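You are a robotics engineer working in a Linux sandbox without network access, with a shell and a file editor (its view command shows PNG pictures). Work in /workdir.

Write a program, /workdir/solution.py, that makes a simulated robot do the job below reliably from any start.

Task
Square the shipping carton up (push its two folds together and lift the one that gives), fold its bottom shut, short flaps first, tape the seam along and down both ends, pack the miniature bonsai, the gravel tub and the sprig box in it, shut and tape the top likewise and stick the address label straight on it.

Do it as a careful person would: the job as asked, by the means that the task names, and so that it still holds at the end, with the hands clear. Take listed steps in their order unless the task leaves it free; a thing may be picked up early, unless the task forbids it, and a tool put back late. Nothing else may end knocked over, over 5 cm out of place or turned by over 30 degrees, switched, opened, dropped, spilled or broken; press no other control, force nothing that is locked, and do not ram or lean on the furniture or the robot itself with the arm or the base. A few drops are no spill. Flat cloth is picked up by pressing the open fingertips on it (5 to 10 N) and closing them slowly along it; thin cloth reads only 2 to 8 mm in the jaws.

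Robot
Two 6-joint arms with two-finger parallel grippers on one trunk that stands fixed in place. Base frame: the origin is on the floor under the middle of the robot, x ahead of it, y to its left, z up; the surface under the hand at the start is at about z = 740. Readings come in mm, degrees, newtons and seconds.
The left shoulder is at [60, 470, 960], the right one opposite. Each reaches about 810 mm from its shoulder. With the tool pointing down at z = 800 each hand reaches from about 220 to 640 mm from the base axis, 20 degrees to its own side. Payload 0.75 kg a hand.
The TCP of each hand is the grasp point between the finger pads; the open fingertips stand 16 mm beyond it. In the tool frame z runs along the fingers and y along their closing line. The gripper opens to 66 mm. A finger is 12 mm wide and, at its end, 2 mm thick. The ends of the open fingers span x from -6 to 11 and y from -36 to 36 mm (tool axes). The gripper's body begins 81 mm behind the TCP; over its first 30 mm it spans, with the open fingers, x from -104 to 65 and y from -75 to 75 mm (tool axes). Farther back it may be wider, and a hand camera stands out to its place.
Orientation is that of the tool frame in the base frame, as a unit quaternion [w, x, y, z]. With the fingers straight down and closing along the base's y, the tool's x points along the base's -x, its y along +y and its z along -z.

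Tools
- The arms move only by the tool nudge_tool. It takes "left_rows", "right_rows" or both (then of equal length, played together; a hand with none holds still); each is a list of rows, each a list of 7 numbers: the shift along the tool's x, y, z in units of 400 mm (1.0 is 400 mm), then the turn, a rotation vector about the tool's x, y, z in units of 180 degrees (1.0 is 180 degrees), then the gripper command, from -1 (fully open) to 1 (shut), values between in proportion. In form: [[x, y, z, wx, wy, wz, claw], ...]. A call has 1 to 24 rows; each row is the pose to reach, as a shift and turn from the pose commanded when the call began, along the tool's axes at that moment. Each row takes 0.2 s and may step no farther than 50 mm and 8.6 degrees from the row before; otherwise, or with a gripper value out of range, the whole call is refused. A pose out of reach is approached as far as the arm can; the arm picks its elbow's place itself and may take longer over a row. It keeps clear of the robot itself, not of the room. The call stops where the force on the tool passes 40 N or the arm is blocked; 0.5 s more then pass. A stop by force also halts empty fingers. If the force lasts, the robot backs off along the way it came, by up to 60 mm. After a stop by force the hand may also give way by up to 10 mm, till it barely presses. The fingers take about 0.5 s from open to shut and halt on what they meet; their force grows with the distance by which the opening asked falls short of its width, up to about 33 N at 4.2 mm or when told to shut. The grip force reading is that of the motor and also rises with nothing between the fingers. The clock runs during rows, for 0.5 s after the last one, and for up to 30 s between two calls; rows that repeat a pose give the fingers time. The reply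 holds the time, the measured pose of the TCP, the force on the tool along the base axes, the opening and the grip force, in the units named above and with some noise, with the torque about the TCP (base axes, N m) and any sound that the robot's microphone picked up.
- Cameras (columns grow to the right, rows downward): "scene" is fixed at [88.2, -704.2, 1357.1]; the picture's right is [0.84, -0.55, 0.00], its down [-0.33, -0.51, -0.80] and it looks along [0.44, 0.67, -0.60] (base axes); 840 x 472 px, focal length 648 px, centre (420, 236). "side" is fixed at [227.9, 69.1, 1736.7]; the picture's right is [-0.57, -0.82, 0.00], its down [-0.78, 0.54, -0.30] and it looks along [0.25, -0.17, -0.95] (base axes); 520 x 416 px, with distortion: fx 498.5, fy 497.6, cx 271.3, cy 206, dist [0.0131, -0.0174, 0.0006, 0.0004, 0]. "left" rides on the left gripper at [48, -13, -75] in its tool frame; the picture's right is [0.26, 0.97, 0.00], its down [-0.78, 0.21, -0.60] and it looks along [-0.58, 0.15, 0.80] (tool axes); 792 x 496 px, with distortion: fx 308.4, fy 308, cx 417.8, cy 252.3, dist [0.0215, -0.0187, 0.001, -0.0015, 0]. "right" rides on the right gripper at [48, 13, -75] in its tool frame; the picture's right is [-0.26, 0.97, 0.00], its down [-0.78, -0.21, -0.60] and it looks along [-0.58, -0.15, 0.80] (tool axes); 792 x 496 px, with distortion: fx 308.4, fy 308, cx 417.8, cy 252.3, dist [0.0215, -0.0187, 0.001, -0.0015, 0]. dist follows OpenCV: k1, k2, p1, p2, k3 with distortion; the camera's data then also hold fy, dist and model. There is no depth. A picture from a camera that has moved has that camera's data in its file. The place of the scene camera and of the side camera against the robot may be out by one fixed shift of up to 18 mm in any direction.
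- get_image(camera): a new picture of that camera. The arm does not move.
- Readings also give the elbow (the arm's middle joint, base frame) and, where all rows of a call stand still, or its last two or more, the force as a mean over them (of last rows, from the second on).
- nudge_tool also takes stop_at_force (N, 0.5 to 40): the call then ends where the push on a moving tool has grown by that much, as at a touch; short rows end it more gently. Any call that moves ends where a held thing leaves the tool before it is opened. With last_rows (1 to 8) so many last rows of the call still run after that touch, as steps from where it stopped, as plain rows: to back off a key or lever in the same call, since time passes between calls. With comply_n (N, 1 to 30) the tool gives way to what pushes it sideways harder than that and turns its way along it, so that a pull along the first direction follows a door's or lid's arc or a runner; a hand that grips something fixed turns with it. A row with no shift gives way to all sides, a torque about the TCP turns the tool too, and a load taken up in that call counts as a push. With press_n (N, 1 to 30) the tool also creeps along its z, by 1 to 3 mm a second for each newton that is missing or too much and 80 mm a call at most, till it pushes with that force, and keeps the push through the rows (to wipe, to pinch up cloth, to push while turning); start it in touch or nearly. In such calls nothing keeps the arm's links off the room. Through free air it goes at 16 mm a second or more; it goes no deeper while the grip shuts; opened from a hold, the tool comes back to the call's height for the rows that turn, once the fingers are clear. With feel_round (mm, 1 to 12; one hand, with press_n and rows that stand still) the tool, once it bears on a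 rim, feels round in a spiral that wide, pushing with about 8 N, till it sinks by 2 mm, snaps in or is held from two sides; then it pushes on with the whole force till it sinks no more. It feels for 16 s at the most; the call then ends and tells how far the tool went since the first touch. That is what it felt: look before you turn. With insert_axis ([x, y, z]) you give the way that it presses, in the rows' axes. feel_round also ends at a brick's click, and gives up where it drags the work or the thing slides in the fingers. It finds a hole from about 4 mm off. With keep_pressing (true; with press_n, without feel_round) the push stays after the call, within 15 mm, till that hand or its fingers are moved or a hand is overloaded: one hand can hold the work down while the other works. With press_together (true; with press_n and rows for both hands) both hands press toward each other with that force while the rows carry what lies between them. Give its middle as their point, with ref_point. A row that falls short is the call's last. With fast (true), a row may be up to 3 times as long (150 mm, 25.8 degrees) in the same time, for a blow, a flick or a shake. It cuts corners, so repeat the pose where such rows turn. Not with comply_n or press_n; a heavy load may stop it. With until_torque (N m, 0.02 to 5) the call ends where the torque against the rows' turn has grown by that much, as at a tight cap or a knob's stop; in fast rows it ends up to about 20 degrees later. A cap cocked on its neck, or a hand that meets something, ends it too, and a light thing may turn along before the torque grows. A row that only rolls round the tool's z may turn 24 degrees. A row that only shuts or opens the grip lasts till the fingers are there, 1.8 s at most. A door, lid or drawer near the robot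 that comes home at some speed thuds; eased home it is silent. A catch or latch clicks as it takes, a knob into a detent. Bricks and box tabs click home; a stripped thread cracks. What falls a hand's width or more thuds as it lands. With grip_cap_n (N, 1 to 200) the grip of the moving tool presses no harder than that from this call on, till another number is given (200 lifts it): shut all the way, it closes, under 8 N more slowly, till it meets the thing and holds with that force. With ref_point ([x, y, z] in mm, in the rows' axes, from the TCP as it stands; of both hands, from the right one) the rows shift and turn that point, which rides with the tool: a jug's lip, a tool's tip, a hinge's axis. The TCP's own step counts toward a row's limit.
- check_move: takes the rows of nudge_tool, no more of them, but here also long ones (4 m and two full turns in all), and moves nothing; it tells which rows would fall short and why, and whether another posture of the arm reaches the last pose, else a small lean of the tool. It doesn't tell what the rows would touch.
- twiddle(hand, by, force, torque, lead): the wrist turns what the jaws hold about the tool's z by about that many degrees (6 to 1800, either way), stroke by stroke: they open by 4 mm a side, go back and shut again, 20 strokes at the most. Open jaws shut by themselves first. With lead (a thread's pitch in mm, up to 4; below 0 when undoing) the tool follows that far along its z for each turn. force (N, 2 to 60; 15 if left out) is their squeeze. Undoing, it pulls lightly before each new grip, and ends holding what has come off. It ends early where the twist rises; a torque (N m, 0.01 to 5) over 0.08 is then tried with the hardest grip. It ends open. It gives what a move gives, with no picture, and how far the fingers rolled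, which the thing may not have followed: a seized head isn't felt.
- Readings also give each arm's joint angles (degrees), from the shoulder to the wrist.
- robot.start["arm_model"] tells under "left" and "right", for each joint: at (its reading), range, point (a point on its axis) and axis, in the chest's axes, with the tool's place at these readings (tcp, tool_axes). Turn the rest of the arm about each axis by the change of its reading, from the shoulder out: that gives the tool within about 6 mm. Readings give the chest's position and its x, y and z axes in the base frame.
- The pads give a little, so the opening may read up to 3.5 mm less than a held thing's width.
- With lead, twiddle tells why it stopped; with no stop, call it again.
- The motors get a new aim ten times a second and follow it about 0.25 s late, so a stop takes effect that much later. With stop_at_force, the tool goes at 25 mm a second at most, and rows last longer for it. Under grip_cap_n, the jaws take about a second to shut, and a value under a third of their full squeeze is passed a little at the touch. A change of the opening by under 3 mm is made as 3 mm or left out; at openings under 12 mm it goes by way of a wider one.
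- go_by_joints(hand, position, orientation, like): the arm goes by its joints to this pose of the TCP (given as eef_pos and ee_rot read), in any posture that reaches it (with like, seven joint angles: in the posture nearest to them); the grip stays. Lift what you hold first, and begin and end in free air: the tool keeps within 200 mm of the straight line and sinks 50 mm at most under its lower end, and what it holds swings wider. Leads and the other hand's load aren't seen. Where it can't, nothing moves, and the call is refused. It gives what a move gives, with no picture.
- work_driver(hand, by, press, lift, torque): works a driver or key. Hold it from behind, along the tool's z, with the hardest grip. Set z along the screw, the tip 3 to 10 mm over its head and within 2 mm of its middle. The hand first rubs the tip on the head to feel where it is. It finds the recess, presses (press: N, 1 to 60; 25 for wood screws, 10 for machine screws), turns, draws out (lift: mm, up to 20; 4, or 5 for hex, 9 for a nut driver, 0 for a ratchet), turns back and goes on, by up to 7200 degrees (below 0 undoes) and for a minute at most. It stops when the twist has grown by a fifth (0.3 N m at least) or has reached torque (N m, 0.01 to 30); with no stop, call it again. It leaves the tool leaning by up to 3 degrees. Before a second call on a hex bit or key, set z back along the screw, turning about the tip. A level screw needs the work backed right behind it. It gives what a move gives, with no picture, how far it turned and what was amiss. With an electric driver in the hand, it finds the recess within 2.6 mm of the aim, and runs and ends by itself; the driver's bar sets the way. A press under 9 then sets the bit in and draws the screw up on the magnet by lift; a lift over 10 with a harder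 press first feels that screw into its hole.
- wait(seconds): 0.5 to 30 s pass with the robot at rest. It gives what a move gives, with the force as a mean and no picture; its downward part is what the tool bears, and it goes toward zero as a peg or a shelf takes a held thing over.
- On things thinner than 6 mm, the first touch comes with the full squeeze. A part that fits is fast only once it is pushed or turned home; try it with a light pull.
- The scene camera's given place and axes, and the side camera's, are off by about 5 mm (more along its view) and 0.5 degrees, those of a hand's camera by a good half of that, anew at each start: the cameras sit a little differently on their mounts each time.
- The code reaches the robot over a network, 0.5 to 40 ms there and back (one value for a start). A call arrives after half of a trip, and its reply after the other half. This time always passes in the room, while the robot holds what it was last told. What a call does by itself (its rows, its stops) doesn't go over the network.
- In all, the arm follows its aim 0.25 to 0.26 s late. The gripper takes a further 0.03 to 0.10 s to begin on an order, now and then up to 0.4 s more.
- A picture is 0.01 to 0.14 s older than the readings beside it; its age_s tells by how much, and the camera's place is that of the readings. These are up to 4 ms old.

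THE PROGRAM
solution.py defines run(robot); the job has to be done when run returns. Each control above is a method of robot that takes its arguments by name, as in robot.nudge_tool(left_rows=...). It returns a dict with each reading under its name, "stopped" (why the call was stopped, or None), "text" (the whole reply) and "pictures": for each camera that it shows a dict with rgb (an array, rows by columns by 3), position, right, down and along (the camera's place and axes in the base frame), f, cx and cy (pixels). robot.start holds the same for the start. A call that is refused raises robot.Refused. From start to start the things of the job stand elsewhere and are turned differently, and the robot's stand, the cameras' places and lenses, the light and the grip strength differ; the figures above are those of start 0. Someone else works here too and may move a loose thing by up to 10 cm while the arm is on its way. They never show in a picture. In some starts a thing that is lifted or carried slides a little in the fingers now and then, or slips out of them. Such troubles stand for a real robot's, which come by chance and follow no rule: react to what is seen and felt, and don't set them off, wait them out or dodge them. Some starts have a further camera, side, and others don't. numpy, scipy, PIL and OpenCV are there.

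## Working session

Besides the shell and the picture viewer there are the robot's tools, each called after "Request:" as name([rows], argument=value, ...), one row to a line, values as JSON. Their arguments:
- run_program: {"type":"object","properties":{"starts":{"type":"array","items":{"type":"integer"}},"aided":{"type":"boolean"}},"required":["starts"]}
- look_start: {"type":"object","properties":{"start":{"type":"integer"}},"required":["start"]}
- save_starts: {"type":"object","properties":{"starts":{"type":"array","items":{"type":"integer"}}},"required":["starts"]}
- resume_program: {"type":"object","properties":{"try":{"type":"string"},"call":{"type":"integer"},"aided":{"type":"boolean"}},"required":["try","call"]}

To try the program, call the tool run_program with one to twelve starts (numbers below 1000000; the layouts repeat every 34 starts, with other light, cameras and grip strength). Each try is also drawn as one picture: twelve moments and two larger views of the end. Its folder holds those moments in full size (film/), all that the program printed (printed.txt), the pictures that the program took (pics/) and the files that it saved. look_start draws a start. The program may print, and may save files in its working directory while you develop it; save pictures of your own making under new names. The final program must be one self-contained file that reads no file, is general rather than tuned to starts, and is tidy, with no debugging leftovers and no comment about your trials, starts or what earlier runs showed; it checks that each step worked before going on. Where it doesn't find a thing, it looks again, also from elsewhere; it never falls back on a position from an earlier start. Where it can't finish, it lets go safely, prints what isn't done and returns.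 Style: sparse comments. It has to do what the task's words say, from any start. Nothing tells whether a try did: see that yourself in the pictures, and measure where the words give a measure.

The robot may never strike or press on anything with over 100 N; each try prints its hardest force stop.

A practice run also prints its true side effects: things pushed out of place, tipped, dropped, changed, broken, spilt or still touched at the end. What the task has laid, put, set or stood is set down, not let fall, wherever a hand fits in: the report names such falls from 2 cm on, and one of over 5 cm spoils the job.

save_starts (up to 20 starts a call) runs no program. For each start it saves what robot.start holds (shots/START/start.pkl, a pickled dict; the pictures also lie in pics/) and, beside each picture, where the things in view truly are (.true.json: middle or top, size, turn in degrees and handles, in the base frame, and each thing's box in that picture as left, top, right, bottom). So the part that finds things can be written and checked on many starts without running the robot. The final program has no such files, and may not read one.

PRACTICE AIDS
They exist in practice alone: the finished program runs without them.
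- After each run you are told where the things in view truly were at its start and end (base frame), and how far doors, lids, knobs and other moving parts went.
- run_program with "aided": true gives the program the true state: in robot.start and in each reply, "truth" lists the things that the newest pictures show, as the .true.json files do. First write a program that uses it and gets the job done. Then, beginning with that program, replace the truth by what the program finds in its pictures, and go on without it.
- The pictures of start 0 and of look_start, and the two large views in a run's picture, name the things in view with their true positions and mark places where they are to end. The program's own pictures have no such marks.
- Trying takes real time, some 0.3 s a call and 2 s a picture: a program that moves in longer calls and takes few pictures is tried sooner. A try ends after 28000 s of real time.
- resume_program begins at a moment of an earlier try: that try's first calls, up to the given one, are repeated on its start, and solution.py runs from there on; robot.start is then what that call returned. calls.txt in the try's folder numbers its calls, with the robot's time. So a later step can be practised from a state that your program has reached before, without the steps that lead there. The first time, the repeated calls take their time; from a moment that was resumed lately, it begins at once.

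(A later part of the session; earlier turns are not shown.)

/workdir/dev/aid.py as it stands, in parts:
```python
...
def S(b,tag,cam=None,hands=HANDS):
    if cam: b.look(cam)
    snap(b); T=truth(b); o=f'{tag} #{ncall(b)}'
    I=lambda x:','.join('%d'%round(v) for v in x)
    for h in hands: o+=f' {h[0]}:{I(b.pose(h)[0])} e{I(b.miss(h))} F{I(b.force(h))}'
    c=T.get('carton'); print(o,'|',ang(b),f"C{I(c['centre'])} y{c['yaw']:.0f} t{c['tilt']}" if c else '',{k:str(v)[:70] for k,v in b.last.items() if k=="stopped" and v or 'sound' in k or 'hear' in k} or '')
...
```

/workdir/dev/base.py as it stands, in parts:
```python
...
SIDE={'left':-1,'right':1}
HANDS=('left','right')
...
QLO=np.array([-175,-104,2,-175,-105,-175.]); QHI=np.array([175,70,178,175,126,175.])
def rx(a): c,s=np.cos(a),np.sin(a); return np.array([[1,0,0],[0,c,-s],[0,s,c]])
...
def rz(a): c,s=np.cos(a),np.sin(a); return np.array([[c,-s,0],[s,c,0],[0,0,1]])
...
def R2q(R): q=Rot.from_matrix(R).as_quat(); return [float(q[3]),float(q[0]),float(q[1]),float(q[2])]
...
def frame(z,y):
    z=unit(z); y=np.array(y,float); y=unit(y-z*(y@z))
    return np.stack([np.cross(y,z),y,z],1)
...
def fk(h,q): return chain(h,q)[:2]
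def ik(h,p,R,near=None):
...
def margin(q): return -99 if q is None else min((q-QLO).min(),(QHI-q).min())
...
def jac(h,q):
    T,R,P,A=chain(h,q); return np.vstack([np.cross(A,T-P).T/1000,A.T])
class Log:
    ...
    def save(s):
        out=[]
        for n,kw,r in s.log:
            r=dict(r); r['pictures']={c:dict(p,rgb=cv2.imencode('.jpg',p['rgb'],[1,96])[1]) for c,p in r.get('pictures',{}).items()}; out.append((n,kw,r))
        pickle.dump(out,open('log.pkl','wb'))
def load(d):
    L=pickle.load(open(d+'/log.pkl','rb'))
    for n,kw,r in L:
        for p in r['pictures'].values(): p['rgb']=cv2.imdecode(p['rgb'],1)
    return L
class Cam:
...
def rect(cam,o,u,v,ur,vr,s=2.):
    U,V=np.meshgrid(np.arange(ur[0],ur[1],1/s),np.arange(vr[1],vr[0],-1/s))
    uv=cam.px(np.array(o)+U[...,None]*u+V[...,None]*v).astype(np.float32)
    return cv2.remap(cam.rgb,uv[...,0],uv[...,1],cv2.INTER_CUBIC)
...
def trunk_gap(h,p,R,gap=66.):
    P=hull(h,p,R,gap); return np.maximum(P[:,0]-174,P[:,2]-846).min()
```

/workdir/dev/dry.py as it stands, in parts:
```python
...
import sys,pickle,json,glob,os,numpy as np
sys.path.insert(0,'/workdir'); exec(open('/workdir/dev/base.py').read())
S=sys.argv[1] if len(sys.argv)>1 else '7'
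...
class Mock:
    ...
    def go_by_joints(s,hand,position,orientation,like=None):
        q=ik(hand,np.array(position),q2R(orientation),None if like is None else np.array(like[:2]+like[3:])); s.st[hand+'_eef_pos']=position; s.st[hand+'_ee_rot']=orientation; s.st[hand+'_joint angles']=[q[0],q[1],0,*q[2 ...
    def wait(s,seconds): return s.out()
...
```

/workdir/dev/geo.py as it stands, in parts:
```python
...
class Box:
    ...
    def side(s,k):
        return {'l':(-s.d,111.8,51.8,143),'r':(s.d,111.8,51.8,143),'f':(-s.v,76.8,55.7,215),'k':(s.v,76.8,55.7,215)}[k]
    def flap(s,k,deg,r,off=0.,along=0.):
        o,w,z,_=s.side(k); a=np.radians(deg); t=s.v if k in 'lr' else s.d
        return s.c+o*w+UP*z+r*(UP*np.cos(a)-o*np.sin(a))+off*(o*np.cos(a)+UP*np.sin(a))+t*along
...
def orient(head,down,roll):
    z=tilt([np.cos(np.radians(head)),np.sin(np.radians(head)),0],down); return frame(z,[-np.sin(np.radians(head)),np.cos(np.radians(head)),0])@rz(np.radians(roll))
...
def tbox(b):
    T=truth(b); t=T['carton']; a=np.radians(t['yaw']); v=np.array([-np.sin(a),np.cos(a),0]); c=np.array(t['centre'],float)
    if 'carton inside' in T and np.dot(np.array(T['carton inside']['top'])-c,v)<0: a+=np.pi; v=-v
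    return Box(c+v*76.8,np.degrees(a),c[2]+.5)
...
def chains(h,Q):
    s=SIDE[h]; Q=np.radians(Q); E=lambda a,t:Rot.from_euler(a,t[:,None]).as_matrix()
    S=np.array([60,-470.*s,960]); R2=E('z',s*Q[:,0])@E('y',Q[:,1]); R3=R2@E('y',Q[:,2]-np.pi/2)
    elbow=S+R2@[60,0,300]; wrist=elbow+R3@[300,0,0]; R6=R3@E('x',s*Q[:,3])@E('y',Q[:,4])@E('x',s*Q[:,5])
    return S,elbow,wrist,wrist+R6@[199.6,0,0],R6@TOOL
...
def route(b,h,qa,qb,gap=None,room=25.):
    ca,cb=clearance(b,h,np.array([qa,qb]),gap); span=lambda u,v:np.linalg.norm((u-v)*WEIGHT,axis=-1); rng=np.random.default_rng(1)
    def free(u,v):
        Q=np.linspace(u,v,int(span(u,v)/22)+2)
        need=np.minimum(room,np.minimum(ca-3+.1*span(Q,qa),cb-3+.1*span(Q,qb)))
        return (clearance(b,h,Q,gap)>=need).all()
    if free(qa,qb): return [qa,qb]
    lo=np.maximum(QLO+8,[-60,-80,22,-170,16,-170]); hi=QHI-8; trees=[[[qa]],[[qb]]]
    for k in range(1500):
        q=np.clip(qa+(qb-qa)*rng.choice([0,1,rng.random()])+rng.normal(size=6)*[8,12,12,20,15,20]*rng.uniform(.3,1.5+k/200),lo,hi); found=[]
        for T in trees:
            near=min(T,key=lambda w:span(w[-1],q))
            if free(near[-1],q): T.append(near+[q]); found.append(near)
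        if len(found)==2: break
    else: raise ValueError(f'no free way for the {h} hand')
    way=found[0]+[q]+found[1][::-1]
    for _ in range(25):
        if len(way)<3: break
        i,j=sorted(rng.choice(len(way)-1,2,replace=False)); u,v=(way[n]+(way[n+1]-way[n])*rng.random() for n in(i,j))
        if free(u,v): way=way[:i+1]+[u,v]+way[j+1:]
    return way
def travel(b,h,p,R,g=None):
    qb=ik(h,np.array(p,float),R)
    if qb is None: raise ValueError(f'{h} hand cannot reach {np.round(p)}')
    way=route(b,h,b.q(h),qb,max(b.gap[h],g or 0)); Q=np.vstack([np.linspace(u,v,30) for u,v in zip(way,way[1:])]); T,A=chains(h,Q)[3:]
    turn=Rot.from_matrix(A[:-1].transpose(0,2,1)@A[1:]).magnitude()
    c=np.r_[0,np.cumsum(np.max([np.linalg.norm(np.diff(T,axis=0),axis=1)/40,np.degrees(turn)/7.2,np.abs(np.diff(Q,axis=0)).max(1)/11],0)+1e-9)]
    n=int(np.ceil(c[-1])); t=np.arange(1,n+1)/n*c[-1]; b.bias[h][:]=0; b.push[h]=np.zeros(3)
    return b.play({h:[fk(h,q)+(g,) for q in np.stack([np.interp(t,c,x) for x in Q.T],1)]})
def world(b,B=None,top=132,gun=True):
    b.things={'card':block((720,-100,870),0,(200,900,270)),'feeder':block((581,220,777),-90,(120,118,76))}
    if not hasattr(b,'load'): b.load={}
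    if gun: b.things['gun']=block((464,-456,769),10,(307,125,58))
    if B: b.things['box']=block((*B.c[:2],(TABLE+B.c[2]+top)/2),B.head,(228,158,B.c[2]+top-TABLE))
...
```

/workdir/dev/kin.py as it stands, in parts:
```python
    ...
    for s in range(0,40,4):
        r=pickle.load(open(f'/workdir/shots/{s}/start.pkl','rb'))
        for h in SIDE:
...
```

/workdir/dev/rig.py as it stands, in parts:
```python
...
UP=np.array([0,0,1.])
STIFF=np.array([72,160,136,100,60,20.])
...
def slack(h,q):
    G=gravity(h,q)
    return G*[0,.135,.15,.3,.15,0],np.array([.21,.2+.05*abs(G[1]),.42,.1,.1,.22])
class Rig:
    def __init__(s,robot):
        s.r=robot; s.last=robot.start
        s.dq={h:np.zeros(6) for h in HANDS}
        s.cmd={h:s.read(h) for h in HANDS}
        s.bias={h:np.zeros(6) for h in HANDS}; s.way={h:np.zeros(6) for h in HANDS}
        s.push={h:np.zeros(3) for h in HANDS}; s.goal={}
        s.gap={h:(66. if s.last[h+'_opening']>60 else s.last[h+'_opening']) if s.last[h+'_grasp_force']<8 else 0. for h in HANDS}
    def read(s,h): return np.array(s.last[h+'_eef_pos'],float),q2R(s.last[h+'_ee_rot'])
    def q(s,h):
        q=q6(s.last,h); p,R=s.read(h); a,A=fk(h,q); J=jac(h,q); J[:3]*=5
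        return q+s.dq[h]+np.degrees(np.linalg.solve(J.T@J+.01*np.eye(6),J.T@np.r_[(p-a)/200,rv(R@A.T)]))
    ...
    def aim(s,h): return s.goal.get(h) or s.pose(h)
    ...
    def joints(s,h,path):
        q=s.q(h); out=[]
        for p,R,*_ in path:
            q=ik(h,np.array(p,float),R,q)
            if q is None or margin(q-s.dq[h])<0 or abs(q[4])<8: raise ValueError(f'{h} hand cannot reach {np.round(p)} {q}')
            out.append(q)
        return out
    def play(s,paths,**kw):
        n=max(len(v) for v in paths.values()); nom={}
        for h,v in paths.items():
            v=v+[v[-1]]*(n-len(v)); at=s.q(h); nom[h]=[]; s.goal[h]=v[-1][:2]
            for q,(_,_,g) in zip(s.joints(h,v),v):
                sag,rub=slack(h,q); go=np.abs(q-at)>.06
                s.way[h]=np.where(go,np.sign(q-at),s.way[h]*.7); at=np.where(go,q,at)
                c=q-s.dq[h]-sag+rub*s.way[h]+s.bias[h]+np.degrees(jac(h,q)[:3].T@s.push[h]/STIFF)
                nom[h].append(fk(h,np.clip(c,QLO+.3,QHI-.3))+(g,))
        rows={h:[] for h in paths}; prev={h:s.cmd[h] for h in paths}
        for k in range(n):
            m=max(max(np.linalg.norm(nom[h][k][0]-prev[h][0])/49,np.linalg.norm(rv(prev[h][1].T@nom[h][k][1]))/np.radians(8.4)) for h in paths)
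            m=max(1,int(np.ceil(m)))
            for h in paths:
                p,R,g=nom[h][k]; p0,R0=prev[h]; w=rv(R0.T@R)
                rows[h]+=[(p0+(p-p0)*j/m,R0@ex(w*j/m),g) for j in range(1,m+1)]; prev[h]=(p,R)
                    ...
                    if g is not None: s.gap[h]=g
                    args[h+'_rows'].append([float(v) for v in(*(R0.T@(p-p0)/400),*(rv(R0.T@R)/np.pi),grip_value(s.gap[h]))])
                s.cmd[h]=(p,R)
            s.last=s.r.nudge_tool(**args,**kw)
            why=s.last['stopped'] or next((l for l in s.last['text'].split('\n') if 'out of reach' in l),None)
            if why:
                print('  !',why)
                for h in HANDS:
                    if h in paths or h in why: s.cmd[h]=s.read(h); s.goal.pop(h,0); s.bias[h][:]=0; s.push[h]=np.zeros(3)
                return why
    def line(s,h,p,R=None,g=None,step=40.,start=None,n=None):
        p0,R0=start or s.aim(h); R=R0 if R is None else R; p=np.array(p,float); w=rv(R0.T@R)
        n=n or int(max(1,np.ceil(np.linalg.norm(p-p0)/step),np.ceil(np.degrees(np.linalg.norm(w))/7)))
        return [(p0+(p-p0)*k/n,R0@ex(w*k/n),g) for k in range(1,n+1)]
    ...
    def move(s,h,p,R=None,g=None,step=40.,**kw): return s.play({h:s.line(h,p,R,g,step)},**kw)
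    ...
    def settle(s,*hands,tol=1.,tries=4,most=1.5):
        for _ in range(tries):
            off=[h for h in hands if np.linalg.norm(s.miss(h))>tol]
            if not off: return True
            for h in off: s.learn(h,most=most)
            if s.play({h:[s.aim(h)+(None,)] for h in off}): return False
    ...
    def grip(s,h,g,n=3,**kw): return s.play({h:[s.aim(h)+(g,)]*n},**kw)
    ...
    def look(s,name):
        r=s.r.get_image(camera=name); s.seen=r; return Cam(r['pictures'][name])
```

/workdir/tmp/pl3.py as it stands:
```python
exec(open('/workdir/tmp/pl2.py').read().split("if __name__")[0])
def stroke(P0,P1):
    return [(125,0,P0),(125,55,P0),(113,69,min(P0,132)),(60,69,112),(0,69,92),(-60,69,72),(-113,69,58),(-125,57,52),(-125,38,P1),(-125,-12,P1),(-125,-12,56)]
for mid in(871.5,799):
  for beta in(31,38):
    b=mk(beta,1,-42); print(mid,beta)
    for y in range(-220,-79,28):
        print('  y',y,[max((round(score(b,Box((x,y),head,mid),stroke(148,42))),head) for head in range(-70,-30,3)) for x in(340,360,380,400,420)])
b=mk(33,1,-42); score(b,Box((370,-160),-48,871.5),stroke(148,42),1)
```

```bash
cd /workdir
python3 - <<'E'
import re
s=open('dev/rig.py').read()
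s=s.replace("s.push={h:np.zeros(3) for h in HANDS}; s.goal={}","s.push={h:np.zeros(3) for h in HANDS}; s.twist={h:np.zeros(3) for h in HANDS}; s.goal={}")
s=s.replace("np.degrees(jac(h,q)[:3].T@s.push[h]/STIFF)","np.degrees(jac(h,q).T@np.r_[s.push[h],s.twist[h]]/STIFF)")
s=s.replace("s.bias[h][:]=0; s.push[h]=np.zeros(3)\n","s.bias[h][:]=0; s.push[h]=np.zeros(3); s.twist[h]=np.zeros(3)\n")
s=s.replace("at=s.q(h); nom[h]=[]; s.goal[h]=v[-1][:2]\n            for q,(_,_,g) in zip(s.joints(h,v),v):","at=s.q(h); nom[h]=[]; Q=s.joints(h,v); s.goal[h]=v[-1][:2]\n            for q,(_,_,g) in zip(Q,v):")
open('dev/rig.py','w').write(s)
E
cat dev/x_long.py dev/x_over.py dev/x_short.py; ./last 9 | tail -5
```

```text
def main(b):
    b.look('scene'); B=tbox(b); B.c+=B.d*3; K={'left':'k','right':'f'}
    def lg(h,a,dz=0):
        R=orient(B.head+(-55 if h=='left' else 65),np.interp(a,[0,35,60,90],[0,8,24,42]),180)
        return edge(B,K[h],a,R,np.interp(a,[0,35,65,90],[22,18,12,-16]),-25 if h=='left' else 5)+UP*dz,R,0
    b.play({h:b.line(h,b.aim(h)[0]+UP*80+B.d*30*SIDE[h]) for h in HANDS})
    world(b,B)
    for h in HANDS: travel(b,h,*lg(h,0,30))
    b.play({h:b.line(h,*lg(h,0,6)) for h in HANDS}); b.settle(*HANDS); S(b,'set','scene')
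    for h in HANDS: b.push[h]=-UP*6-B.side(K[h])[0]*2.5
    for a0,a1,hs in((0,18,HANDS),(18,36,HANDS),(36,64,['left']),(64,90,['left']),(36,64,['right']),(64,90,['right'])):
        if a0>30:
            for h in HANDS: b.push[h][:2]=0
        follow(b,{h:[lg(h,a) for a in np.linspace(a0,a1,7)[1:]] for h in hs},15); S(b,f'a{a1}','scene'); print(b.push['left'],b.push['right'])
    b.wait(20)
    for h in HANDS: b.push[h]=np.zeros(3)
    b.play({h:[lg(h,a,8) for a in np.linspace(85,40,6)]+[lg(h,30,50)] for h in HANDS}); S(b,'rel','scene')
    G0=rz(np.radians(10)); be=np.radians(56); p=np.array([464,-456,769.])+G0@[-46,-17,2]; R=G0@frame([np.cos(be),0,-np.sin(be)],[0,1,0])
    B=tbox(b); B.c+=B.d*3; world(b,B,115); travel(b,'right',p+UP*90,R,50); RL=orient(B.head-15,45,0)
    def hold(a,dz=0):
        e=B.flap('k',a,64,4,-62); w=(e-B.c)@B.v; return tip(e-B.v*w+UP*dz,RL),RL,min(66,2*w/np.cos(np.radians(15))-3)
    travel(b,'left',*hold(42,35)); b.move('left',*hold(42,4)); b.settle('left'); S(b,'over','left'); b.push['left']=-UP*2
    follow(b,{'left':[hold(a) for a in np.linspace(42,90,10)]},12); print(b.push); S(b,'hold','scene'); b.look('left')
    b.move('right',p+UP*35); b.settle('right'); b.move('right',p,step=12); b.settle('right'); b.grip('right',0,5); b.move('right',p+UP*220,step=20); S(b,'gun','scene')
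    print(truth(b).get('red tape gun'),b.last['right_opening'])
def main(b):
    b.look('scene'); B=tbox(b); B.c+=B.d*3
    def short(h,a,off=5):
        o=B.side(h[0])[0]; t=np.radians(np.interp(a,[60,100,135,165],[30,28,15,5])); R=frame(-UP*np.cos(t)-o*np.sin(t),o)@rz(np.radians(-30 if h=='left' else -150))
        return tip(B.flap(h[0],a,np.interp(a,[90,150],[46,40]),off),R),R,0
    b.play({h:b.jline(h,short(h,60)[0]+UP*40,short(h,60)[1],0) for h in HANDS})
    for top,hold in((145,25),(170,2)):
        b.play({h:b.line(h,*short(h,60)) for h in HANDS}); b.settle(*HANDS)
        for h in HANDS: b.push[h]=B.side(h[0])[0]*2-UP*2
        b.play({h:[short(h,a) for a in np.linspace(60,top,14)] for h in HANDS}); S(b,f'a{top}','scene')
        b.wait(hold); S(b,'held','scene')
        for h in HANDS: b.push[h]=np.zeros(3)
        b.play({h:[short(h,a) for a in np.linspace(top,50,10)] for h in HANDS}); S(b,'short','scene'); b.wait(8); S(b,'later','scene')
def main(b):
    b.look('scene'); B=tbox(b); B.c+=B.d*3
    b.play({h:b.line(h,b.aim(h)[0]+UP*60+B.d*25*SIDE[h]) for h in HANDS})
    def p1(h,a,dz=0):
        R=orient(B.head+(0 if h=='left' else 180),12*a/60,-90 if h=='left' else 90); return edge(B,h[0],a,R)+UP*dz,R,0
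    b.play({h:b.jline(h,*p1(h,0,45)) for h in HANDS}); b.play({h:b.line(h,p1(h,0,6)[0]) for h in HANDS}); b.settle(*HANDS); S(b,'set','scene')
    for a in (0,8,16,26,40,60):
        b.play({h:b.line(h,*p1(h,a,-2 if a==0 else -5),step=4) for h in HANDS}); S(b,f'a{a}','scene')
    b.play({h:[p1(h,a,4) for a in(50,40,30,20)]+[p1(h,10,40)] for h in HANDS}); S(b,'rel','scene'); B=tbox(b)
    def short(h,a,off=5):
        R=orient(B.head+(0 if h=='left' else 177),52+22*a/135,-120 if h=='left' else 120); return tip(B.flap(h[0],a,np.interp(a,[50,100],[60,44]),off),R),R,0
    b.play({h:b.jline(h,short(h,15,20)[0]+UP*50,short(h,15)[1],0) for h in HANDS})
    b.play({h:b.line(h,short(h,15,20)[0]) for h in HANDS}); b.settle(*HANDS); S(b,'set','scene')
    for a0,a1 in((15,50),(50,90),(90,120),(120,145)):
        b.play({h:[short(h,a) for a in np.linspace(a0,a1,6)] for h in HANDS}); S(b,f'a{a1}','scene')
    b.wait(2); b.play({h:[short(h,a) for a in np.linspace(145,70,6)] for h in HANDS})
    b.play({h:b.line(h,b.aim(h)[0]+UP*70) for h in HANDS}); S(b,'short','scene')
later #185 l:336,-15,971 e-1,0,0 F2,-4,-1 r:445,-158,970 e2,-3,0 F0,0,-2 | kb-1.4 fb-1.3 ft0.9 lb84.7 lt-0.1 lw87.7 rb83.9 rt0.1 rw87.7 C327,-129,871 y-53 t90 
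a170 #191 l:335,-9,907 e6,-5,6 F8,-14,2 r:440,-149,905 e-11,17,4 F-6,5,7 | kb-1.4 fb-1.3 ft0.4 lb144.7 lt-0.1 lw87.2 rb145.4 rt0.1 rw87.2 C324,-122,871 y-53 t90 
held #193 l:334,-8,907 e5,-3,6 F9,-13,2 r:439,-148,905 e-12,18,4 F-7,5,9 | kb-1.4 fb-1.3 ft0.4 lb145.0 lt-0.1 lw87.3 rb145.5 rt0.1 rw87.3 C324,-121,871 y-53 t90 
short #195 l:339,-14,969 e2,1,-1 F3,-5,-1 r:443,-153,967 e0,2,-3 F0,1,-3 | kb-1.4 fb-1.3 ft0.4 lb87.1 lt-0.1 lw87.4 rb87.2 rt0.1 rw87.4 C326,-124,871 y-53 t90 
later #197 l:338,-13,970 e1,2,-1 F2,-3,0 r:444,-153,970 e1,2,-1 F2,1,-2 | kb-1.4 fb-1.3 ft0.4 lb87.1 lt-0.1 lw87.4 rb87.2 rt0.1 rw87.4 C326,-124,871 y-53 t90 
```

```bash
cd /workdir && cat > dev/x_roll.py <<'E'
def pinch_pose(B,k,a,back=0.,r=57.,lean=22.):
    o=B.side(k)[0]; al,le=np.radians([a,lean]); up=UP*np.cos(al)-o*np.sin(al); z=B.d*np.cos(le)-up*np.sin(le)
    R=frame(z,np.cross(up,B.d)); return B.flap(k,a,r,0,-84)-z*back,R
def crease(b,B,k,to=None):
    h='left'; world(b,B); travel(b,h,*pinch_pose(B,k,0,65),40); b.move(h,*pinch_pose(B,k,0,50)); b.settle(h); S(b,'pre','left',[h])
    b.move(h,*pinch_pose(B,k,0),step=15); b.settle(h); b.grip(h,0,4); S(b,'pinch','scene',[h]); print(b.last['left_opening'])
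    if to:
        B=to; b.move(h,*pinch_pose(B,k,0),step=12); b.settle(h); S(b,'moved','scene',[h])
    axis=np.cross(UP,-B.side(k)[0])
    for a0,a1 in((0,20),(20,45),(45,70)):
        b.push[h]=-UP*8; b.twist[h]=axis*(.6-8*.057*np.sin(np.radians(a1)))
        b.play({h:[pinch_pose(B,k,a)+(0,) for a in np.linspace(a0,a1,7)[1:]]}); S(b,f'a{a1}','scene',[h]); print(b.last['left_opening'],b.last['left_torque'])
    b.wait(15); b.push[h]=np.zeros(3); b.twist[h]=np.zeros(3)
    b.play({h:[pinch_pose(B,k,a)+(0,) for a in np.linspace(70,40,6)[1:]]}); b.grip(h,24); S(b,'open','scene',[h])
    b.move(h,*pinch_pose(B,k,40,65),step=15); S(b,'out','scene',[h]); return B
def main(b):
    b.look('scene'); B=tbox(b); B.c+=B.d*3
    b.play({h:b.line(h,b.aim(h)[0]+UP*80+B.d*30*SIDE[h]) for h in HANDS})
    world(b,B); travel(b,'right',np.array([400,-470,1000.]),orient(0,60,0))
    B=crease(b,B,'k',Box((372,-166),-50,871.5)); crease(b,B,'f'); b.look('side')
E
./mk dev/x_roll.py 048 197
```

```text
Traceback (most recent call last):
  File "/workdir/solution.py", line 367, in travel
    return b.play({h:[fk(h,q)+(g,) for q in np.stack([np.interp(t,c,x) for x in Q.T],1)]})
  File "/workdir/solution.py", line 142, in play
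    v=v+[v[-1]]*(n-len(v)); at=s.q(h); nom[h]=[]; Q=s.joints(h,v); s.goal[h]=v[-1][:2]
  File "/workdir/solution.py", line 136, in joints
    if q is None or margin(q-s.dq[h])<0 or abs(q[4])<8: raise ValueError(f'{h} hand cannot reach {np.round(p)} {q}')
ValueError: left hand cannot reach [ 364.   81. 1009.] [  51.4    1.   124.9  173.8   13.9 -174.6]
```

```bash
cd /workdir && python3 - <<'E'
s=open('dev/geo.py').read()
a=s.index('def travel('); e=s.index('def world(')
s=s[:a]+'''def spare(h,q):
    if q is None: return -99
    p,R=fk(h,q); return min(margin(q),abs(q[4])-10,trunk_gap(h,p,R),(592-np.linalg.norm(p-R[:,2]*199.6-[60,-470*SIDE[h],960]))*.7)
def posture(h,path):
    q=ik(h,np.array(path[0][0],float),path[0][1]); out=[(-99,q)]
    for first in(q,q*[1,1,1,1,-1,1]-np.sign(q)*[0,0,0,180,0,180]) if q is not None else():
        m=99; c=first
        for p,R,*_ in path:
            c=ik(h,np.array(p,float),R,c); m=min(m,spare(h,c))
            if c is None: break
        out.append((m,first))
    return max(out,key=lambda o:min(o[0],25)+(o[1] is not None and o[1][4]>0))
def hop(b,h,q):
    c=q-b.dq[h]-slack(h,q)[0]; p,R=fk(h,c); b.goal[h]=fk(h,q)
    b.last=b.r.go_by_joints(hand=h,position=[float(x) for x in p],orientation=R2q(R),like=[float(x) for x in(c[0],c[1],0,*c[2:])]); b.cmd[h]=(p,R)
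def travel(b,h,p,R,g=None,then=()):
    m,qb=posture(h,[(p,R),*then])
    if m<-2: raise ValueError(f'{h} hand cannot reach {np.round(p)} {m:.0f} {qb}')
    way=route(b,h,b.q(h),qb,max(b.gap[h],g or 0)); Q=np.vstack([np.linspace(u,v,30) for u,v in zip(way,way[1:])]); T,A=chains(h,Q)[3:]
    turn=Rot.from_matrix(A[:-1].transpose(0,2,1)@A[1:]).magnitude()
    c=np.r_[0,np.cumsum(np.max([np.linalg.norm(np.diff(T,axis=0),axis=1)/40,np.degrees(turn)/7.2,np.abs(np.diff(Q,axis=0)).max(1)/11],0)+1e-9)]
    n=int(np.ceil(c[-1])); t=np.arange(1,n+1)/n*c[-1]; b.bias[h][:]=0; b.push[h]=np.zeros(3); b.twist[h]=np.zeros(3)
    rows=[]; side=np.sign(b.q(h)[4]); Q=np.stack([np.interp(t,c,x) for x in Q.T],1)
    for i,q in enumerate(Q):
        if q[4]*side>=9: rows.append(fk(h,q)+(g,)); continue
        why=rows and b.play({h:rows}); rows=[]
        if why: return why
        hop(b,h,q); side=np.sign(q[4])*(abs(q[4])>=9)
    return b.play({h:rows or [fk(h,qb)+(g,)]})
'''+s[e:]
s=s.replace("lo=np.maximum(QLO+8,[-60,-80,22,-170,16,-170])","lo=np.maximum(QLO+8,[-60,-80,22,-170,min(16,qa[4],qb[4]),-170])")
open('dev/geo.py','w').write(s)
s=open('dev/x_roll.py').read()
s=s.replace("travel(b,h,*pinch_pose(B,k,0,65),40)","then=[pinch_pose(to or B,k,a) for a in range(0,71,10)]; print(posture(h,then)); travel(b,h,*pinch_pose(B,k,0,65),40,then)").replace('lean=22.','lean=15.')
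open('dev/x_roll.py','w').write(s)
E
./mk dev/x_roll.py 048 197; cut -c1-150 tmp/out.txt
```

```text
dry ok, calls 68
(np.float64(13.388839548257913), array([  62.8,   24. ,  101.4, -147.5,   23.4,  153. ]))
pre #213 l:370,68,1011 e-1,-4,14 F2,-3,0 | kb-1.4 fb-1.3 ft0.4 lb87.1 lt-0.1 lw87.4 rb87.2 rt0.1 rw87.4 C326,-124,871 y-53 t90 
pinch #220 l:400,32,989 e0,-1,4 F2,-3,0 | kb-1.4 fb-1.3 ft0.4 lb87.1 lt-0.1 lw87.4 rb87.2 rt0.1 rw87.4 C326,-124,871 y-53 t90 
0.0
moved #226 l:374,-56,1002 e-3,-4,18 F2,-3,0 | kb-1.4 fb-1.3 ft0.4 lb87.1 lt-0.1 lw87.4 rb87.2 rt0.1 rw87.4 C326,-124,871 y-53 t90 
a20 #228 l:355,-65,953 e-6,0,-28 F2,-3,0 | kb-1.4 fb-1.3 ft0.4 lb87.1 lt-0.1 lw87.4 rb87.2 rt0.1 rw87.4 C326,-124,871 y-53 t90 
0.0 [0.0, -0.02, 0.02]
a45 #230 l:340,-78,941 e-6,0,-27 F2,-3,0 | kb-1.4 fb-1.3 ft0.4 lb87.1 lt-0.1 lw87.4 rb87.2 rt0.1 rw87.4 C326,-124,871 y-53 t90 
0.0 [0.0, -0.02, 0.02]
a70 #232 l:330,-87,921 e-6,0,-26 F2,-3,0 | kb-1.4 fb-1.3 ft0.4 lb87.1 lt-0.1 lw87.4 rb87.2 rt0.1 rw87.4 C326,-124,871 y-53 t90 
0.0 [0.0, -0.02, 0.02]
open #236 l:348,-78,978 e0,-2,7 F2,-3,0 | kb-1.4 fb-1.3 ft0.4 lb87.1 lt-0.1 lw87.4 rb87.2 rt0.1 rw87.4 C326,-124,871 y-53 t90 
out #238 l:297,-35,993 e-3,0,9 F2,-3,0 | kb-1.4 fb-1.3 ft0.4 lb87.1 lt-0.1 lw87.4 rb87.2 rt0.1 rw87.4 C326,-124,871 y-53 t90 
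(np.float64(16.13505575040501), array([ 81. ,  33.3,  84.9,  71.8, -31.6, -60.1]))
pre #245 l:232,-116,1001 e4,-2,4 F2,-3,0 | kb-1.4 fb-1.3 ft0.4 lb87.1 lt-0.1 lw87.4 rb87.2 rt0.1 rw87.4 C326,-124,871 y-53 t90 
pinch #252 l:260,-151,985 e1,0,1 F2,-3,0 | kb-1.4 fb-1.3 ft0.4 lb87.1 lt-0.1 lw87.4 rb87.2 rt0.1 rw87.4 C326,-124,871 y-53 t90 
0.0
a20 #254 l:274,-132,950 e0,6,-31 F2,-3,0 | kb-1.4 fb-1.3 ft0.4 lb87.1 lt-0.1 lw87.4 rb87.2 rt0.1 rw87.4 C326,-124,871 y-53 t90 
0.0 [0.0, -0.02, 0.02]
a45 #256 l:290,-116,921 e0,9,-46 F2,-3,0 | kb-1.4 fb-1.3 ft0.4 lb87.1 lt-0.1 lw87.4 rb87.2 rt0.1 rw87.4 C326,-124,871 y-53 t90 
0.0 [0.0, -0.02, 0.02]
a70 #258 l:301,-107,901 e0,10,-46 F2,-3,0 | kb-1.4 fb-1.3 ft0.4 lb87.1 lt-0.1 lw87.4 rb87.2 rt0.1 rw87.4 C326,-124,871 y-53 t90 
0.0 [0.0, -0.02, 0.02]
open #262 l:288,-127,964 e1,0,-6 F2,-3,0 | kb-1.4 fb-1.3 ft0.4 lb87.1 lt-0.1 lw87.4 rb87.2 rt0.1 rw87.4 C326,-124,871 y-53 t90 
out #264 l:255,-72,983 e0,1,0 F2,-3,0 | kb-1.4 fb-1.3 ft0.4 lb87.1 lt-0.1 lw87.4 rb87.2 rt0.1 rw87.4 C326,-124,871 y-53 t90 
```

Request:
resume_program(try="048_start7", call=197, aided=true)

```text
start 7: the program ran to its end; ended at 338 s after 57 calls; force stops 0; side effects: none; picture: runs/057_start7/film.png
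truly, at the start (base frame, mm): shipping carton middle [450.0, -55.0, 742.0], turned -90.0 degrees; miniature bonsai middle [456.0, 315.0, 783.0], turned -162.0 degrees; shipping carton inside top [400.0, -55.0, 818.0], turned -90.0 degrees; gravel tub middle [312.0, 283.0, 771.0], turned 174.0 degrees; sprig box middle [315.0, 152.0, 757.0], turned -12.0 degrees; address label middle [555.0, 220.0, 815.0], turned -90.0 degrees; shipping carton front bottom flap middle [356.0, -55.0, 742.0], turned to 0.0 degrees (shut 90.0, open 0.0); shipping carton left bottom flap middle [360.0, -20.0, 748.0], turned to 0.0 degrees (shut 90.0, open 0.0); shipping carton back bottom flap middle [356.0, -205.0, 751.0], turned to 0.0 degrees (shut 90.0, open 0.0); shipping carton left wall middle [450.0, -20.0, 748.0], turned to 2.0 degrees (shut 90.0, open 0.0); shipping carton back wall middle [450.0, -205.0, 751.0], turned to 178.0 degrees (shut 90.0, open 0.0); label feeder middle [581.0, 220.0, 777.0], turned -90.0 degrees; shipping carton left top flap middle [540.0, -20.0, 748.0], turned to 0.0 degrees (shut 90.0, open 0.0); shipping carton front top flap middle [544.0, -55.0, 742.0], turned to 0.0 degrees (shut 90.0, open 0.0); shipping carton back top flap middle [544.0, -205.0, 751.0], turned to 0.0 degrees (shut 90.0, open 0.0); red tape gun middle [464.0, -456.0, 769.0], turned 10.0 degrees
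truly, at the end (base frame, mm): shipping carton middle [311.0, -212.0, 871.0], turned -49.0 degrees; miniature bonsai middle [456.0, 315.0, 783.0], turned -162.0 degrees; shipping carton inside top [369.0, -162.0, 921.0], turned -49.0 degrees; gravel tub middle [312.0, 283.0, 771.0], turned 174.0 degrees; sprig box middle [266.0, 163.0, 757.0], turned -20.0 degrees; address label middle [555.0, 220.0, 815.0], turned -90.0 degrees; shipping carton left bottom flap middle [322.0, -109.0, 924.0], turned to 88.3 degrees (shut 90.0, open 0.0); shipping carton left wall middle [299.0, -79.0, 871.0], turned to 87.6 degrees (shut 90.0, open 0.0); shipping carton front bottom flap middle [329.0, -197.0, 957.0], turned to 37.5 degrees (shut 90.0, open 0.0); shipping carton back bottom flap middle [413.0, -132.0, 957.0], turned to 38.9 degrees (shut 90.0, open 0.0); shipping carton left top flap middle [299.0, -79.0, 782.0], turned to -0.1 degrees (shut 90.0, open 0.0); shipping carton back wall middle [432.0, -116.0, 871.0], turned to 92.4 degrees (shut 90.0, open 0.0); shipping carton right bottom flap middle [420.0, -219.0, 924.0], turned to 88.3 degrees (shut 90.0, open 0.0); shipping carton front top flap middle [311.0, -212.0, 778.0], turned to 0.2 degrees (shut 90.0, open 0.0); red tape gun middle [464.0, -456.0, 769.0], turned 10.0 degrees; shipping carton right wall middle [444.0, -249.0, 871.0], turned to 87.6 degrees (shut 90.0, open 0.0)
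truly, parts that move: shipping carton front bottom flap turns from 90 (shut) to 0 (open) degrees: 0 at the start, -1.3 to 66.3 on the way, 37.5 at the end; shipping carton left bottom flap turns from 90 (shut) to 0 (open) degrees: 0 at the start, 0 to 94 on the way, 88.3 at the end; shipping carton back bottom flap turns from 90 (shut) to 0 (open) degrees: 0 at the start, -1.4 to 68.7 on the way, 38.9 at the end; shipping carton left wall turns from 90 (shut) to 0 (open) degrees: 2 at the start, 2 to 89.1 on the way, 87.6 at the end; shipping carton back wall turns from 90 (shut) to 0 (open) degrees: 178 at the start, 90.9 to 178 on the way, 92.4 at the end; shipping carton left top flap turns from 90 (shut) to 0 (open) degrees: 0 at the start, -0.1 to 0 on the way, -0.1 at the end; shipping carton front top flap turns from 90 (shut) to 0 (open) degrees: 0 at the start, 0 to 1.7 on the way, 0.2 at the end; shipping carton back top flap turns from 90 (shut) to 0 (open) degrees: 0 at the start, -0.5 to 1.5 on the way, 0.8 at the end
```

```bash
cd /workdir && ./last; ./mo scene 5 300 290,0,620,300 1:
```

```text
/workdir/runs/057_start7
(np.float64(13.388839548257913), array([  62.8,   24. ,  101.4, -147.5,   23.4,  153. ]))
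pre #211 l:371,71,997 e0,0,-1 F3,-4,-2 | kb-1.4 kt1.5 fb-1.3 lb87.1 lt-0.1 lw87.4 rb87.2 rw87.4 C326,-124,871 y-53 t90 
pinch #215 l:400,32,984 e0,-1,0 F1,-2,0 | kb-0.3 kt1.4 fb-1.3 lb87.1 lt-0.1 lw87.4 rb87.2 rw87.4 C324,-125,872 y-53 t90 
2.6
moved #220 l:377,-52,984 e0,0,0 F2,-2,2 | kb0.1 kt0.8 fb-1.3 lb87.1 lt-0.1 lw87.4 rb87.2 rw87.4 C310,-212,872 y-50 t90 
a20 #222 l:362,-64,981 e0,1,0 F2,0,13 | kb20.0 kt0.9 fb-1.3 lb87.1 lt-0.1 lw88.0 rb87.2 rw88.0 C308,-213,872 y-51 t90 
2.6 [-0.37, -0.06, -0.1]
a45 #224 l:344,-79,966 e-2,0,-2 F-1,4,15 | kb47.5 kt0.4 fb-1.3 ft0.9 lb87.1 lt-0.1 lw88.7 rb87.8 rw88.7 C307,-214,871 y-51 t90 
2.6 [0.05, -0.15, 0.08]
a70 #226 l:335,-86,949 e0,1,2 F-2,6,17 | kb68.7 kt0.4 fb-1.3 ft1.0 lb90.3 lt-0.1 lw89.0 rb88.7 rw89.0 C307,-214,871 y-52 t90 
2.4 [0.2, 0.91, 0.1]
open #230 l:347,-77,972 e-2,-1,1 F0,-2,1 | kb39.4 kt-0.5 fb-1.3 ft1.7 lb87.1 lt-0.1 lw88.5 rb87.5 rw88.5 C305,-215,871 y-52 t90 
out #232 l:299,-35,980 e-1,0,-4 F2,-4,-2 | kb39.4 kt-0.5 fb-1.3 lb87.1 lt-0.1 lw88.5 rb87.5 rw88.5 C305,-215,871 y-52 t90 
(np.float64(16.13505575040501), array([ 81. ,  33.3,  84.9,  71.8, -31.6, -60.1]))
pre #236 l:228,-114,997 e0,0,0 F0,5,0 | kb39.4 fb-1.3 ft1.7 lb87.1 lt-0.1 lw88.5 rb87.5 rw88.5 C305,-215,871 y-52 t90 
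pinch #241 l:259,-152,984 e0,-1,0 F-1,0,1 | kb39.1 ft1.3 lb87.1 lt-0.1 lw88.5 rb87.5 rw88.5 C307,-213,871 y-51 t90 
2.4
a20 #243 l:274,-140,981 e-1,-1,0 F2,-4,10 | kb38.9 fb19.3 ft0.6 lb87.1 lt-0.1 lw88.5 rb87.6 rw88.5 C308,-212,872 y-51 t90 
2.6 [-0.26, -0.42, -0.04]
a45 #245 l:290,-127,966 e0,-2,-1 F-1,0,16 | kb38.9 kt0.3 fb46.5 ft0.9 lb88.0 lt-0.1 lw88.5 rb87.6 rw88.5 C308,-213,871 y-51 t90 
2.6 [-0.12, 0.08, -0.16]
a70 #247 l:298,-119,951 e-2,-3,4 F-1,0,18 | kb38.9 kt-0.1 fb66.2 ft1.1 lb93.1 lt-0.1 lw87.9 rb88.2 rw87.9 C308,-212,872 y-50 t90 
2.6 [1.28, -0.04, -0.09]
open #251 l:289,-128,971 e1,-1,0 F0,-2,0 | kb38.9 kt0.8 fb37.5 ft0.2 lb88.3 lt-0.1 lw87.6 rb88.3 rw87.6 C311,-212,871 y-49 t90 
out #253 l:258,-74,980 e3,-2,-4 F1,-5,-2 | kb38.9 fb37.5 ft0.2 lb88.3 lt-0.1 lw87.6 rb88.3 rw87.6 C311,-212,871 y-49 t90 
/workdir/runs/057_start7 14 (816, 1500, 3)
```

View /workdir/tmp/m.png

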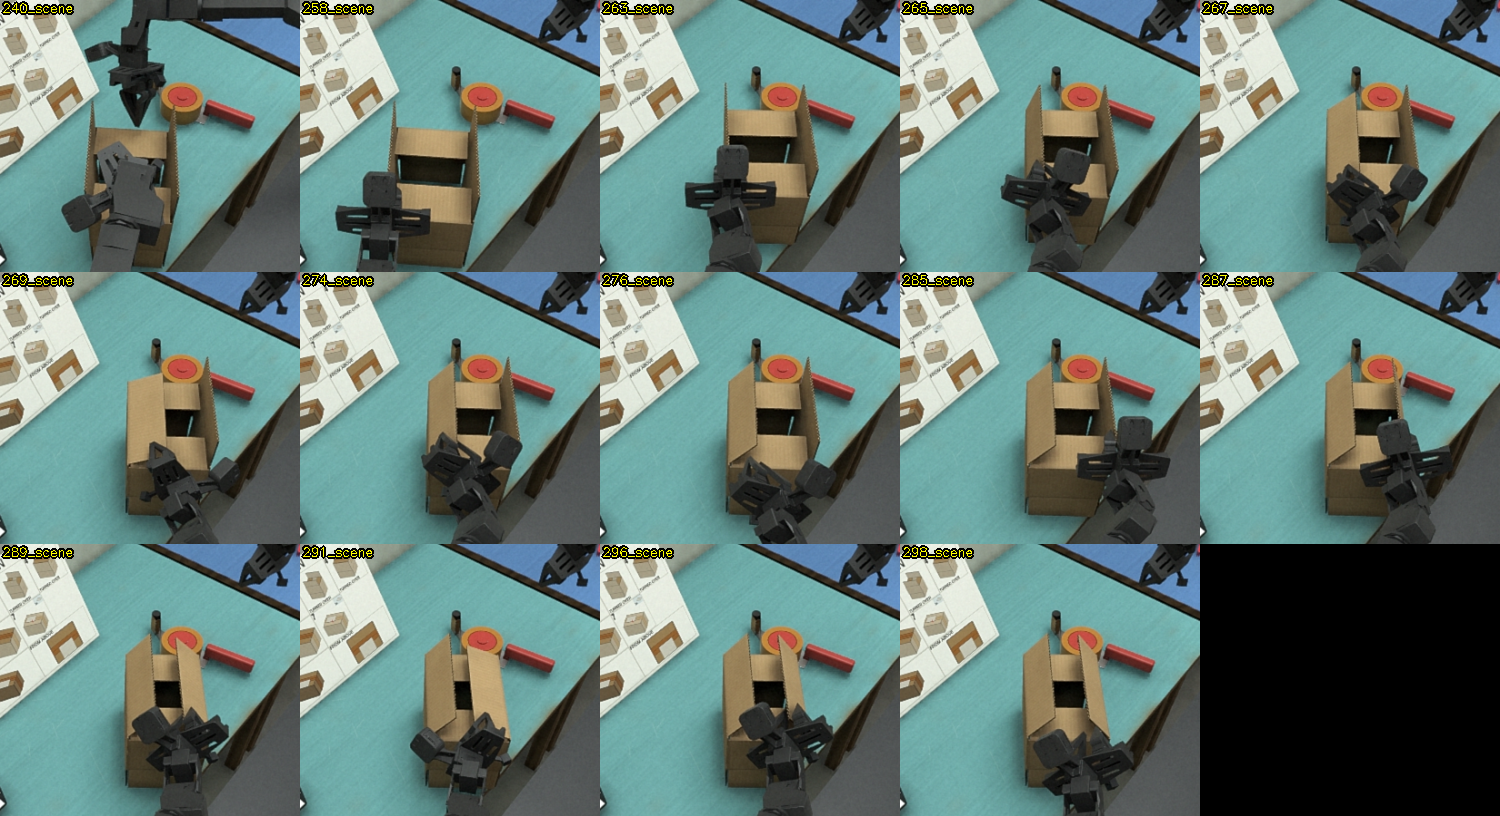

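```bash
cd /workdir
cat > tmp/pl4.py <<'E'
exec(open('/workdir/tmp/pl2.py').read().split("if __name__")[0])
import json,glob
for s in range(34):
    T={}
    for f in glob.glob(f'/workdir/shots/{s}/pics/*.true.json'):
        for t in json.load(open(f))['things']: T[t['name']]=t
    g=[t for n,t in T.items() if 'gun' in n][0]; o=[]
    for be in(50,62):
      for ro in(-10,0,10):
        G0=rz(np.radians(g['yaw'])); p=g['centre']+G0@[-42,-17,2]; R=G0@rx(np.radians(ro))@frame([np.cos(np.radians(be)),0,-np.sin(np.radians(be))],[0,-1,0])
        m,q=posture('right',[(p+UP*z,R) for z in(0,40,80)]); o.append('%3d'%m)
    print(s,g['name'][:6],g['centre'],g['yaw'],g['size'],' '.join(o),q)
E
python3 tmp/pl4.py
```

```text
Traceback (most recent call last):
  File "/workdir/tmp/pl4.py", line 7, in <module>
    g=[t for n,t in T.items() if 'gun' in n][0]; o=[]
      ~~~~~~~~~~~~~~~~~~~~~~~~~~~~~~~~~~~~~~^^^
IndexError: list index out of range
```

```bash
cd /workdir && sed -i "s/    g=\[t for n,t in T.items() if 'gun' in n\]\[0\]; o=\[\]/    g=[t for n,t in T.items() if 'gun' in n or 'tape' in n]; o=[]\n    if not g: print(s,'none',[n for n in T if 'carton' not in n]); continue\n    g=g[0]/" tmp/pl4.py && python3 tmp/pl4.py
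```

```text
0 none ['miniature bonsai', 'gravel tub', 'sprig box', 'address label', 'label feeder']
1 none ['miniature bonsai', 'gravel tub', 'sprig box', 'address label']
2 none ['miniature bonsai', 'gravel tub', 'sprig box', 'address label', 'label feeder']
3 none ['miniature bonsai', 'gravel tub', 'sprig box', 'address label', 'label feeder']
4 none ['miniature bonsai', 'gravel tub', 'sprig box', 'address label']
5 none ['miniature bonsai', 'gravel tub', 'sprig box', 'address label', 'label feeder']
6 none ['miniature bonsai', 'gravel tub', 'sprig box', 'address label', 'label feeder']
7 red ta [464.0, -456.0, 769.0] 10.0 [307.0, 125.0, 58.0]   0   2  12  -5  -1   8 [-11.  21. 135.  89.  18.  76.]
8 none ['miniature bonsai', 'gravel tub', 'sprig box', 'address label', 'medium roof']
9 none ['miniature bonsai', 'gravel tub', 'sprig box', 'address label', 'label feeder']
10 none ['miniature bonsai', 'gravel tub', 'sprig box', 'address label', 'label feeder']
11 none ['miniature bonsai', 'gravel tub', 'sprig box', 'address label', 'label feeder']
12 none ['miniature bonsai', 'gravel tub', 'sprig box', 'address label']
13 red ta [586.0, -394.0, 769.0] 0.0 [307.0, 125.0, 58.0]   6  -3  -5   9   1   0 [  4.  32. 111.  39.  11. 150.]
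14 none ['miniature bonsai', 'gravel tub', 'sprig box', 'address label', 'label feeder']
15 none ['miniature bonsai', 'gravel tub', 'sprig box', 'address label']
16 none ['miniature bonsai', 'gravel tub', 'sprig box', 'address label', 'label feeder']
17 none ['miniature bonsai', 'gravel tub', 'sprig box', 'address label', 'label feeder']
18 none ['miniature bonsai', 'gravel tub', 'sprig box', 'address label']
19 none ['miniature bonsai', 'gravel tub', 'sprig box', 'address label', 'label feeder']
20 none ['miniature bonsai', 'gravel tub', 'sprig box', 'address label', 'leaflet', 'label feeder']
21 none ['miniature bonsai', 'gravel tub', 'sprig box', 'address label', 'label feeder']
22 none ['miniature bonsai', 'gravel tub', 'sprig box', 'address label', 'label feeder', 'leaflet']
23 none ['miniature bonsai', 'gravel tub', 'sprig box', 'address label', 'label feeder']
24 none ['miniature bonsai', 'gravel tub', 'sprig box', 'address label', 'medium roof', 'large roof', 'pagoda plinth']
25 none ['miniature bonsai', 'gravel tub', 'sprig box', 'address label']
26 none ['miniature bonsai', 'gravel tub', 'sprig box', 'address label', 'label feeder']
27 none ['miniature bonsai', 'gravel tub', 'sprig box', 'address label', 'label feeder']
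28 none ['miniature bonsai', 'gravel tub', 'sprig box', 'address label', 'label feeder']
29 none ['miniature bonsai', 'gravel tub', 'sprig box', 'address label', 'label feeder']
30 none ['miniature bonsai', 'gravel tub', 'sprig box', 'address label', 'label feeder']
31 none ['miniature bonsai', 'gravel tub', 'sprig box', 'address label']
32 none ['miniature bonsai', 'gravel tub', 'sprig box', 'address label', 'label feeder']
33 none ['miniature bonsai', 'gravel tub', 'sprig box', 'address label', 'label feeder']
```

```bash
cd /workdir && cat > tmp/pl4.py <<'E'
exec(open('/workdir/tmp/pl2.py').read().split("if __name__")[0])
def best(c,yaw):
    G0=rz(np.radians(yaw)); p=np.array(c)+G0@[-42,-17,2]; o=[]
    for be in range(50,86,7):
      for ro in(-12,-6,0,6,12):
        R=G0@rx(np.radians(ro))@frame([np.cos(np.radians(be)),0,-np.sin(np.radians(be))],[0,-1,0])
        m,q=posture('right',[(p+UP*z,R) for z in(0,60,160)]); o.append((min(m,10)-abs(ro)*.3-(be-50)*.1,round(m),be,ro))
    return max(o)[1:]
for x in(440,520,600):
  for y in(-390,-450,-520): print(x,y,[best((x,y,769),yaw) for yaw in(-20,-10,0,10,20)])
E
python3 tmp/pl4.py; python3 - <<'E'
import cv2,numpy as np,pickle
exec(open('/workdir/dev/base.py').read())
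o=[]
for s in range(34):
    st=pickle.load(open(f'/workdir/shots/{s}/start.pkl','rb')); c=Cam(st['pictures']['scene'])
    im=rect(c,[0,0,765],np.array([0,-1.,0]),np.array([1.,0,0]),(-450,650),(200,800),.28); im=np.ascontiguousarray(im[...,::-1]); cv2.putText(im,str(s),(2,12),0,.45,(0,255,255)); o.append(im)
o.append(o[0]*0)
cv2.imwrite('/workdir/tmp/m.png',np.vstack([np.hstack(o[i:i+5]) for i in range(0,35,5)]))
E
```

```text
440 -390 [(19, 50, 0), (12, 50, 0), (10, 50, -6), (10, 50, 12), (11, 50, 6)]
440 -450 [(14, 50, 0), (12, 50, -6), (10, 50, -12), (11, 50, 6), (12, 50, 0)]
440 -520 [(11, 50, -6), (9, 50, 12), (11, 50, 6), (12, 50, 0), (19, 50, 0)]
520 -390 [(16, 50, 0), (13, 50, -6), (11, 50, -12), (13, 71, 12), (12, 78, 0)]
520 -450 [(10, 50, 0), (9, 78, 0), (11, 71, -12), (12, 50, 12), (9, 50, 0)]
520 -520 [(11, 78, 0), (12, 71, -12), (11, 50, 12), (13, 50, 6), (16, 50, 0)]
600 -390 [(13, 50, 0), (10, 64, 0), (10, 64, -6), (8, 64, 6), (15, 71, 0)]
600 -450 [(9, 50, 0), (11, 71, 0), (10, 64, -12), (9, 71, 0), (12, 64, 0)]
600 -520 [(14, 71, 0), (12, 64, -12), (10, 64, 6), (11, 64, 0), (13, 50, 0)]
```

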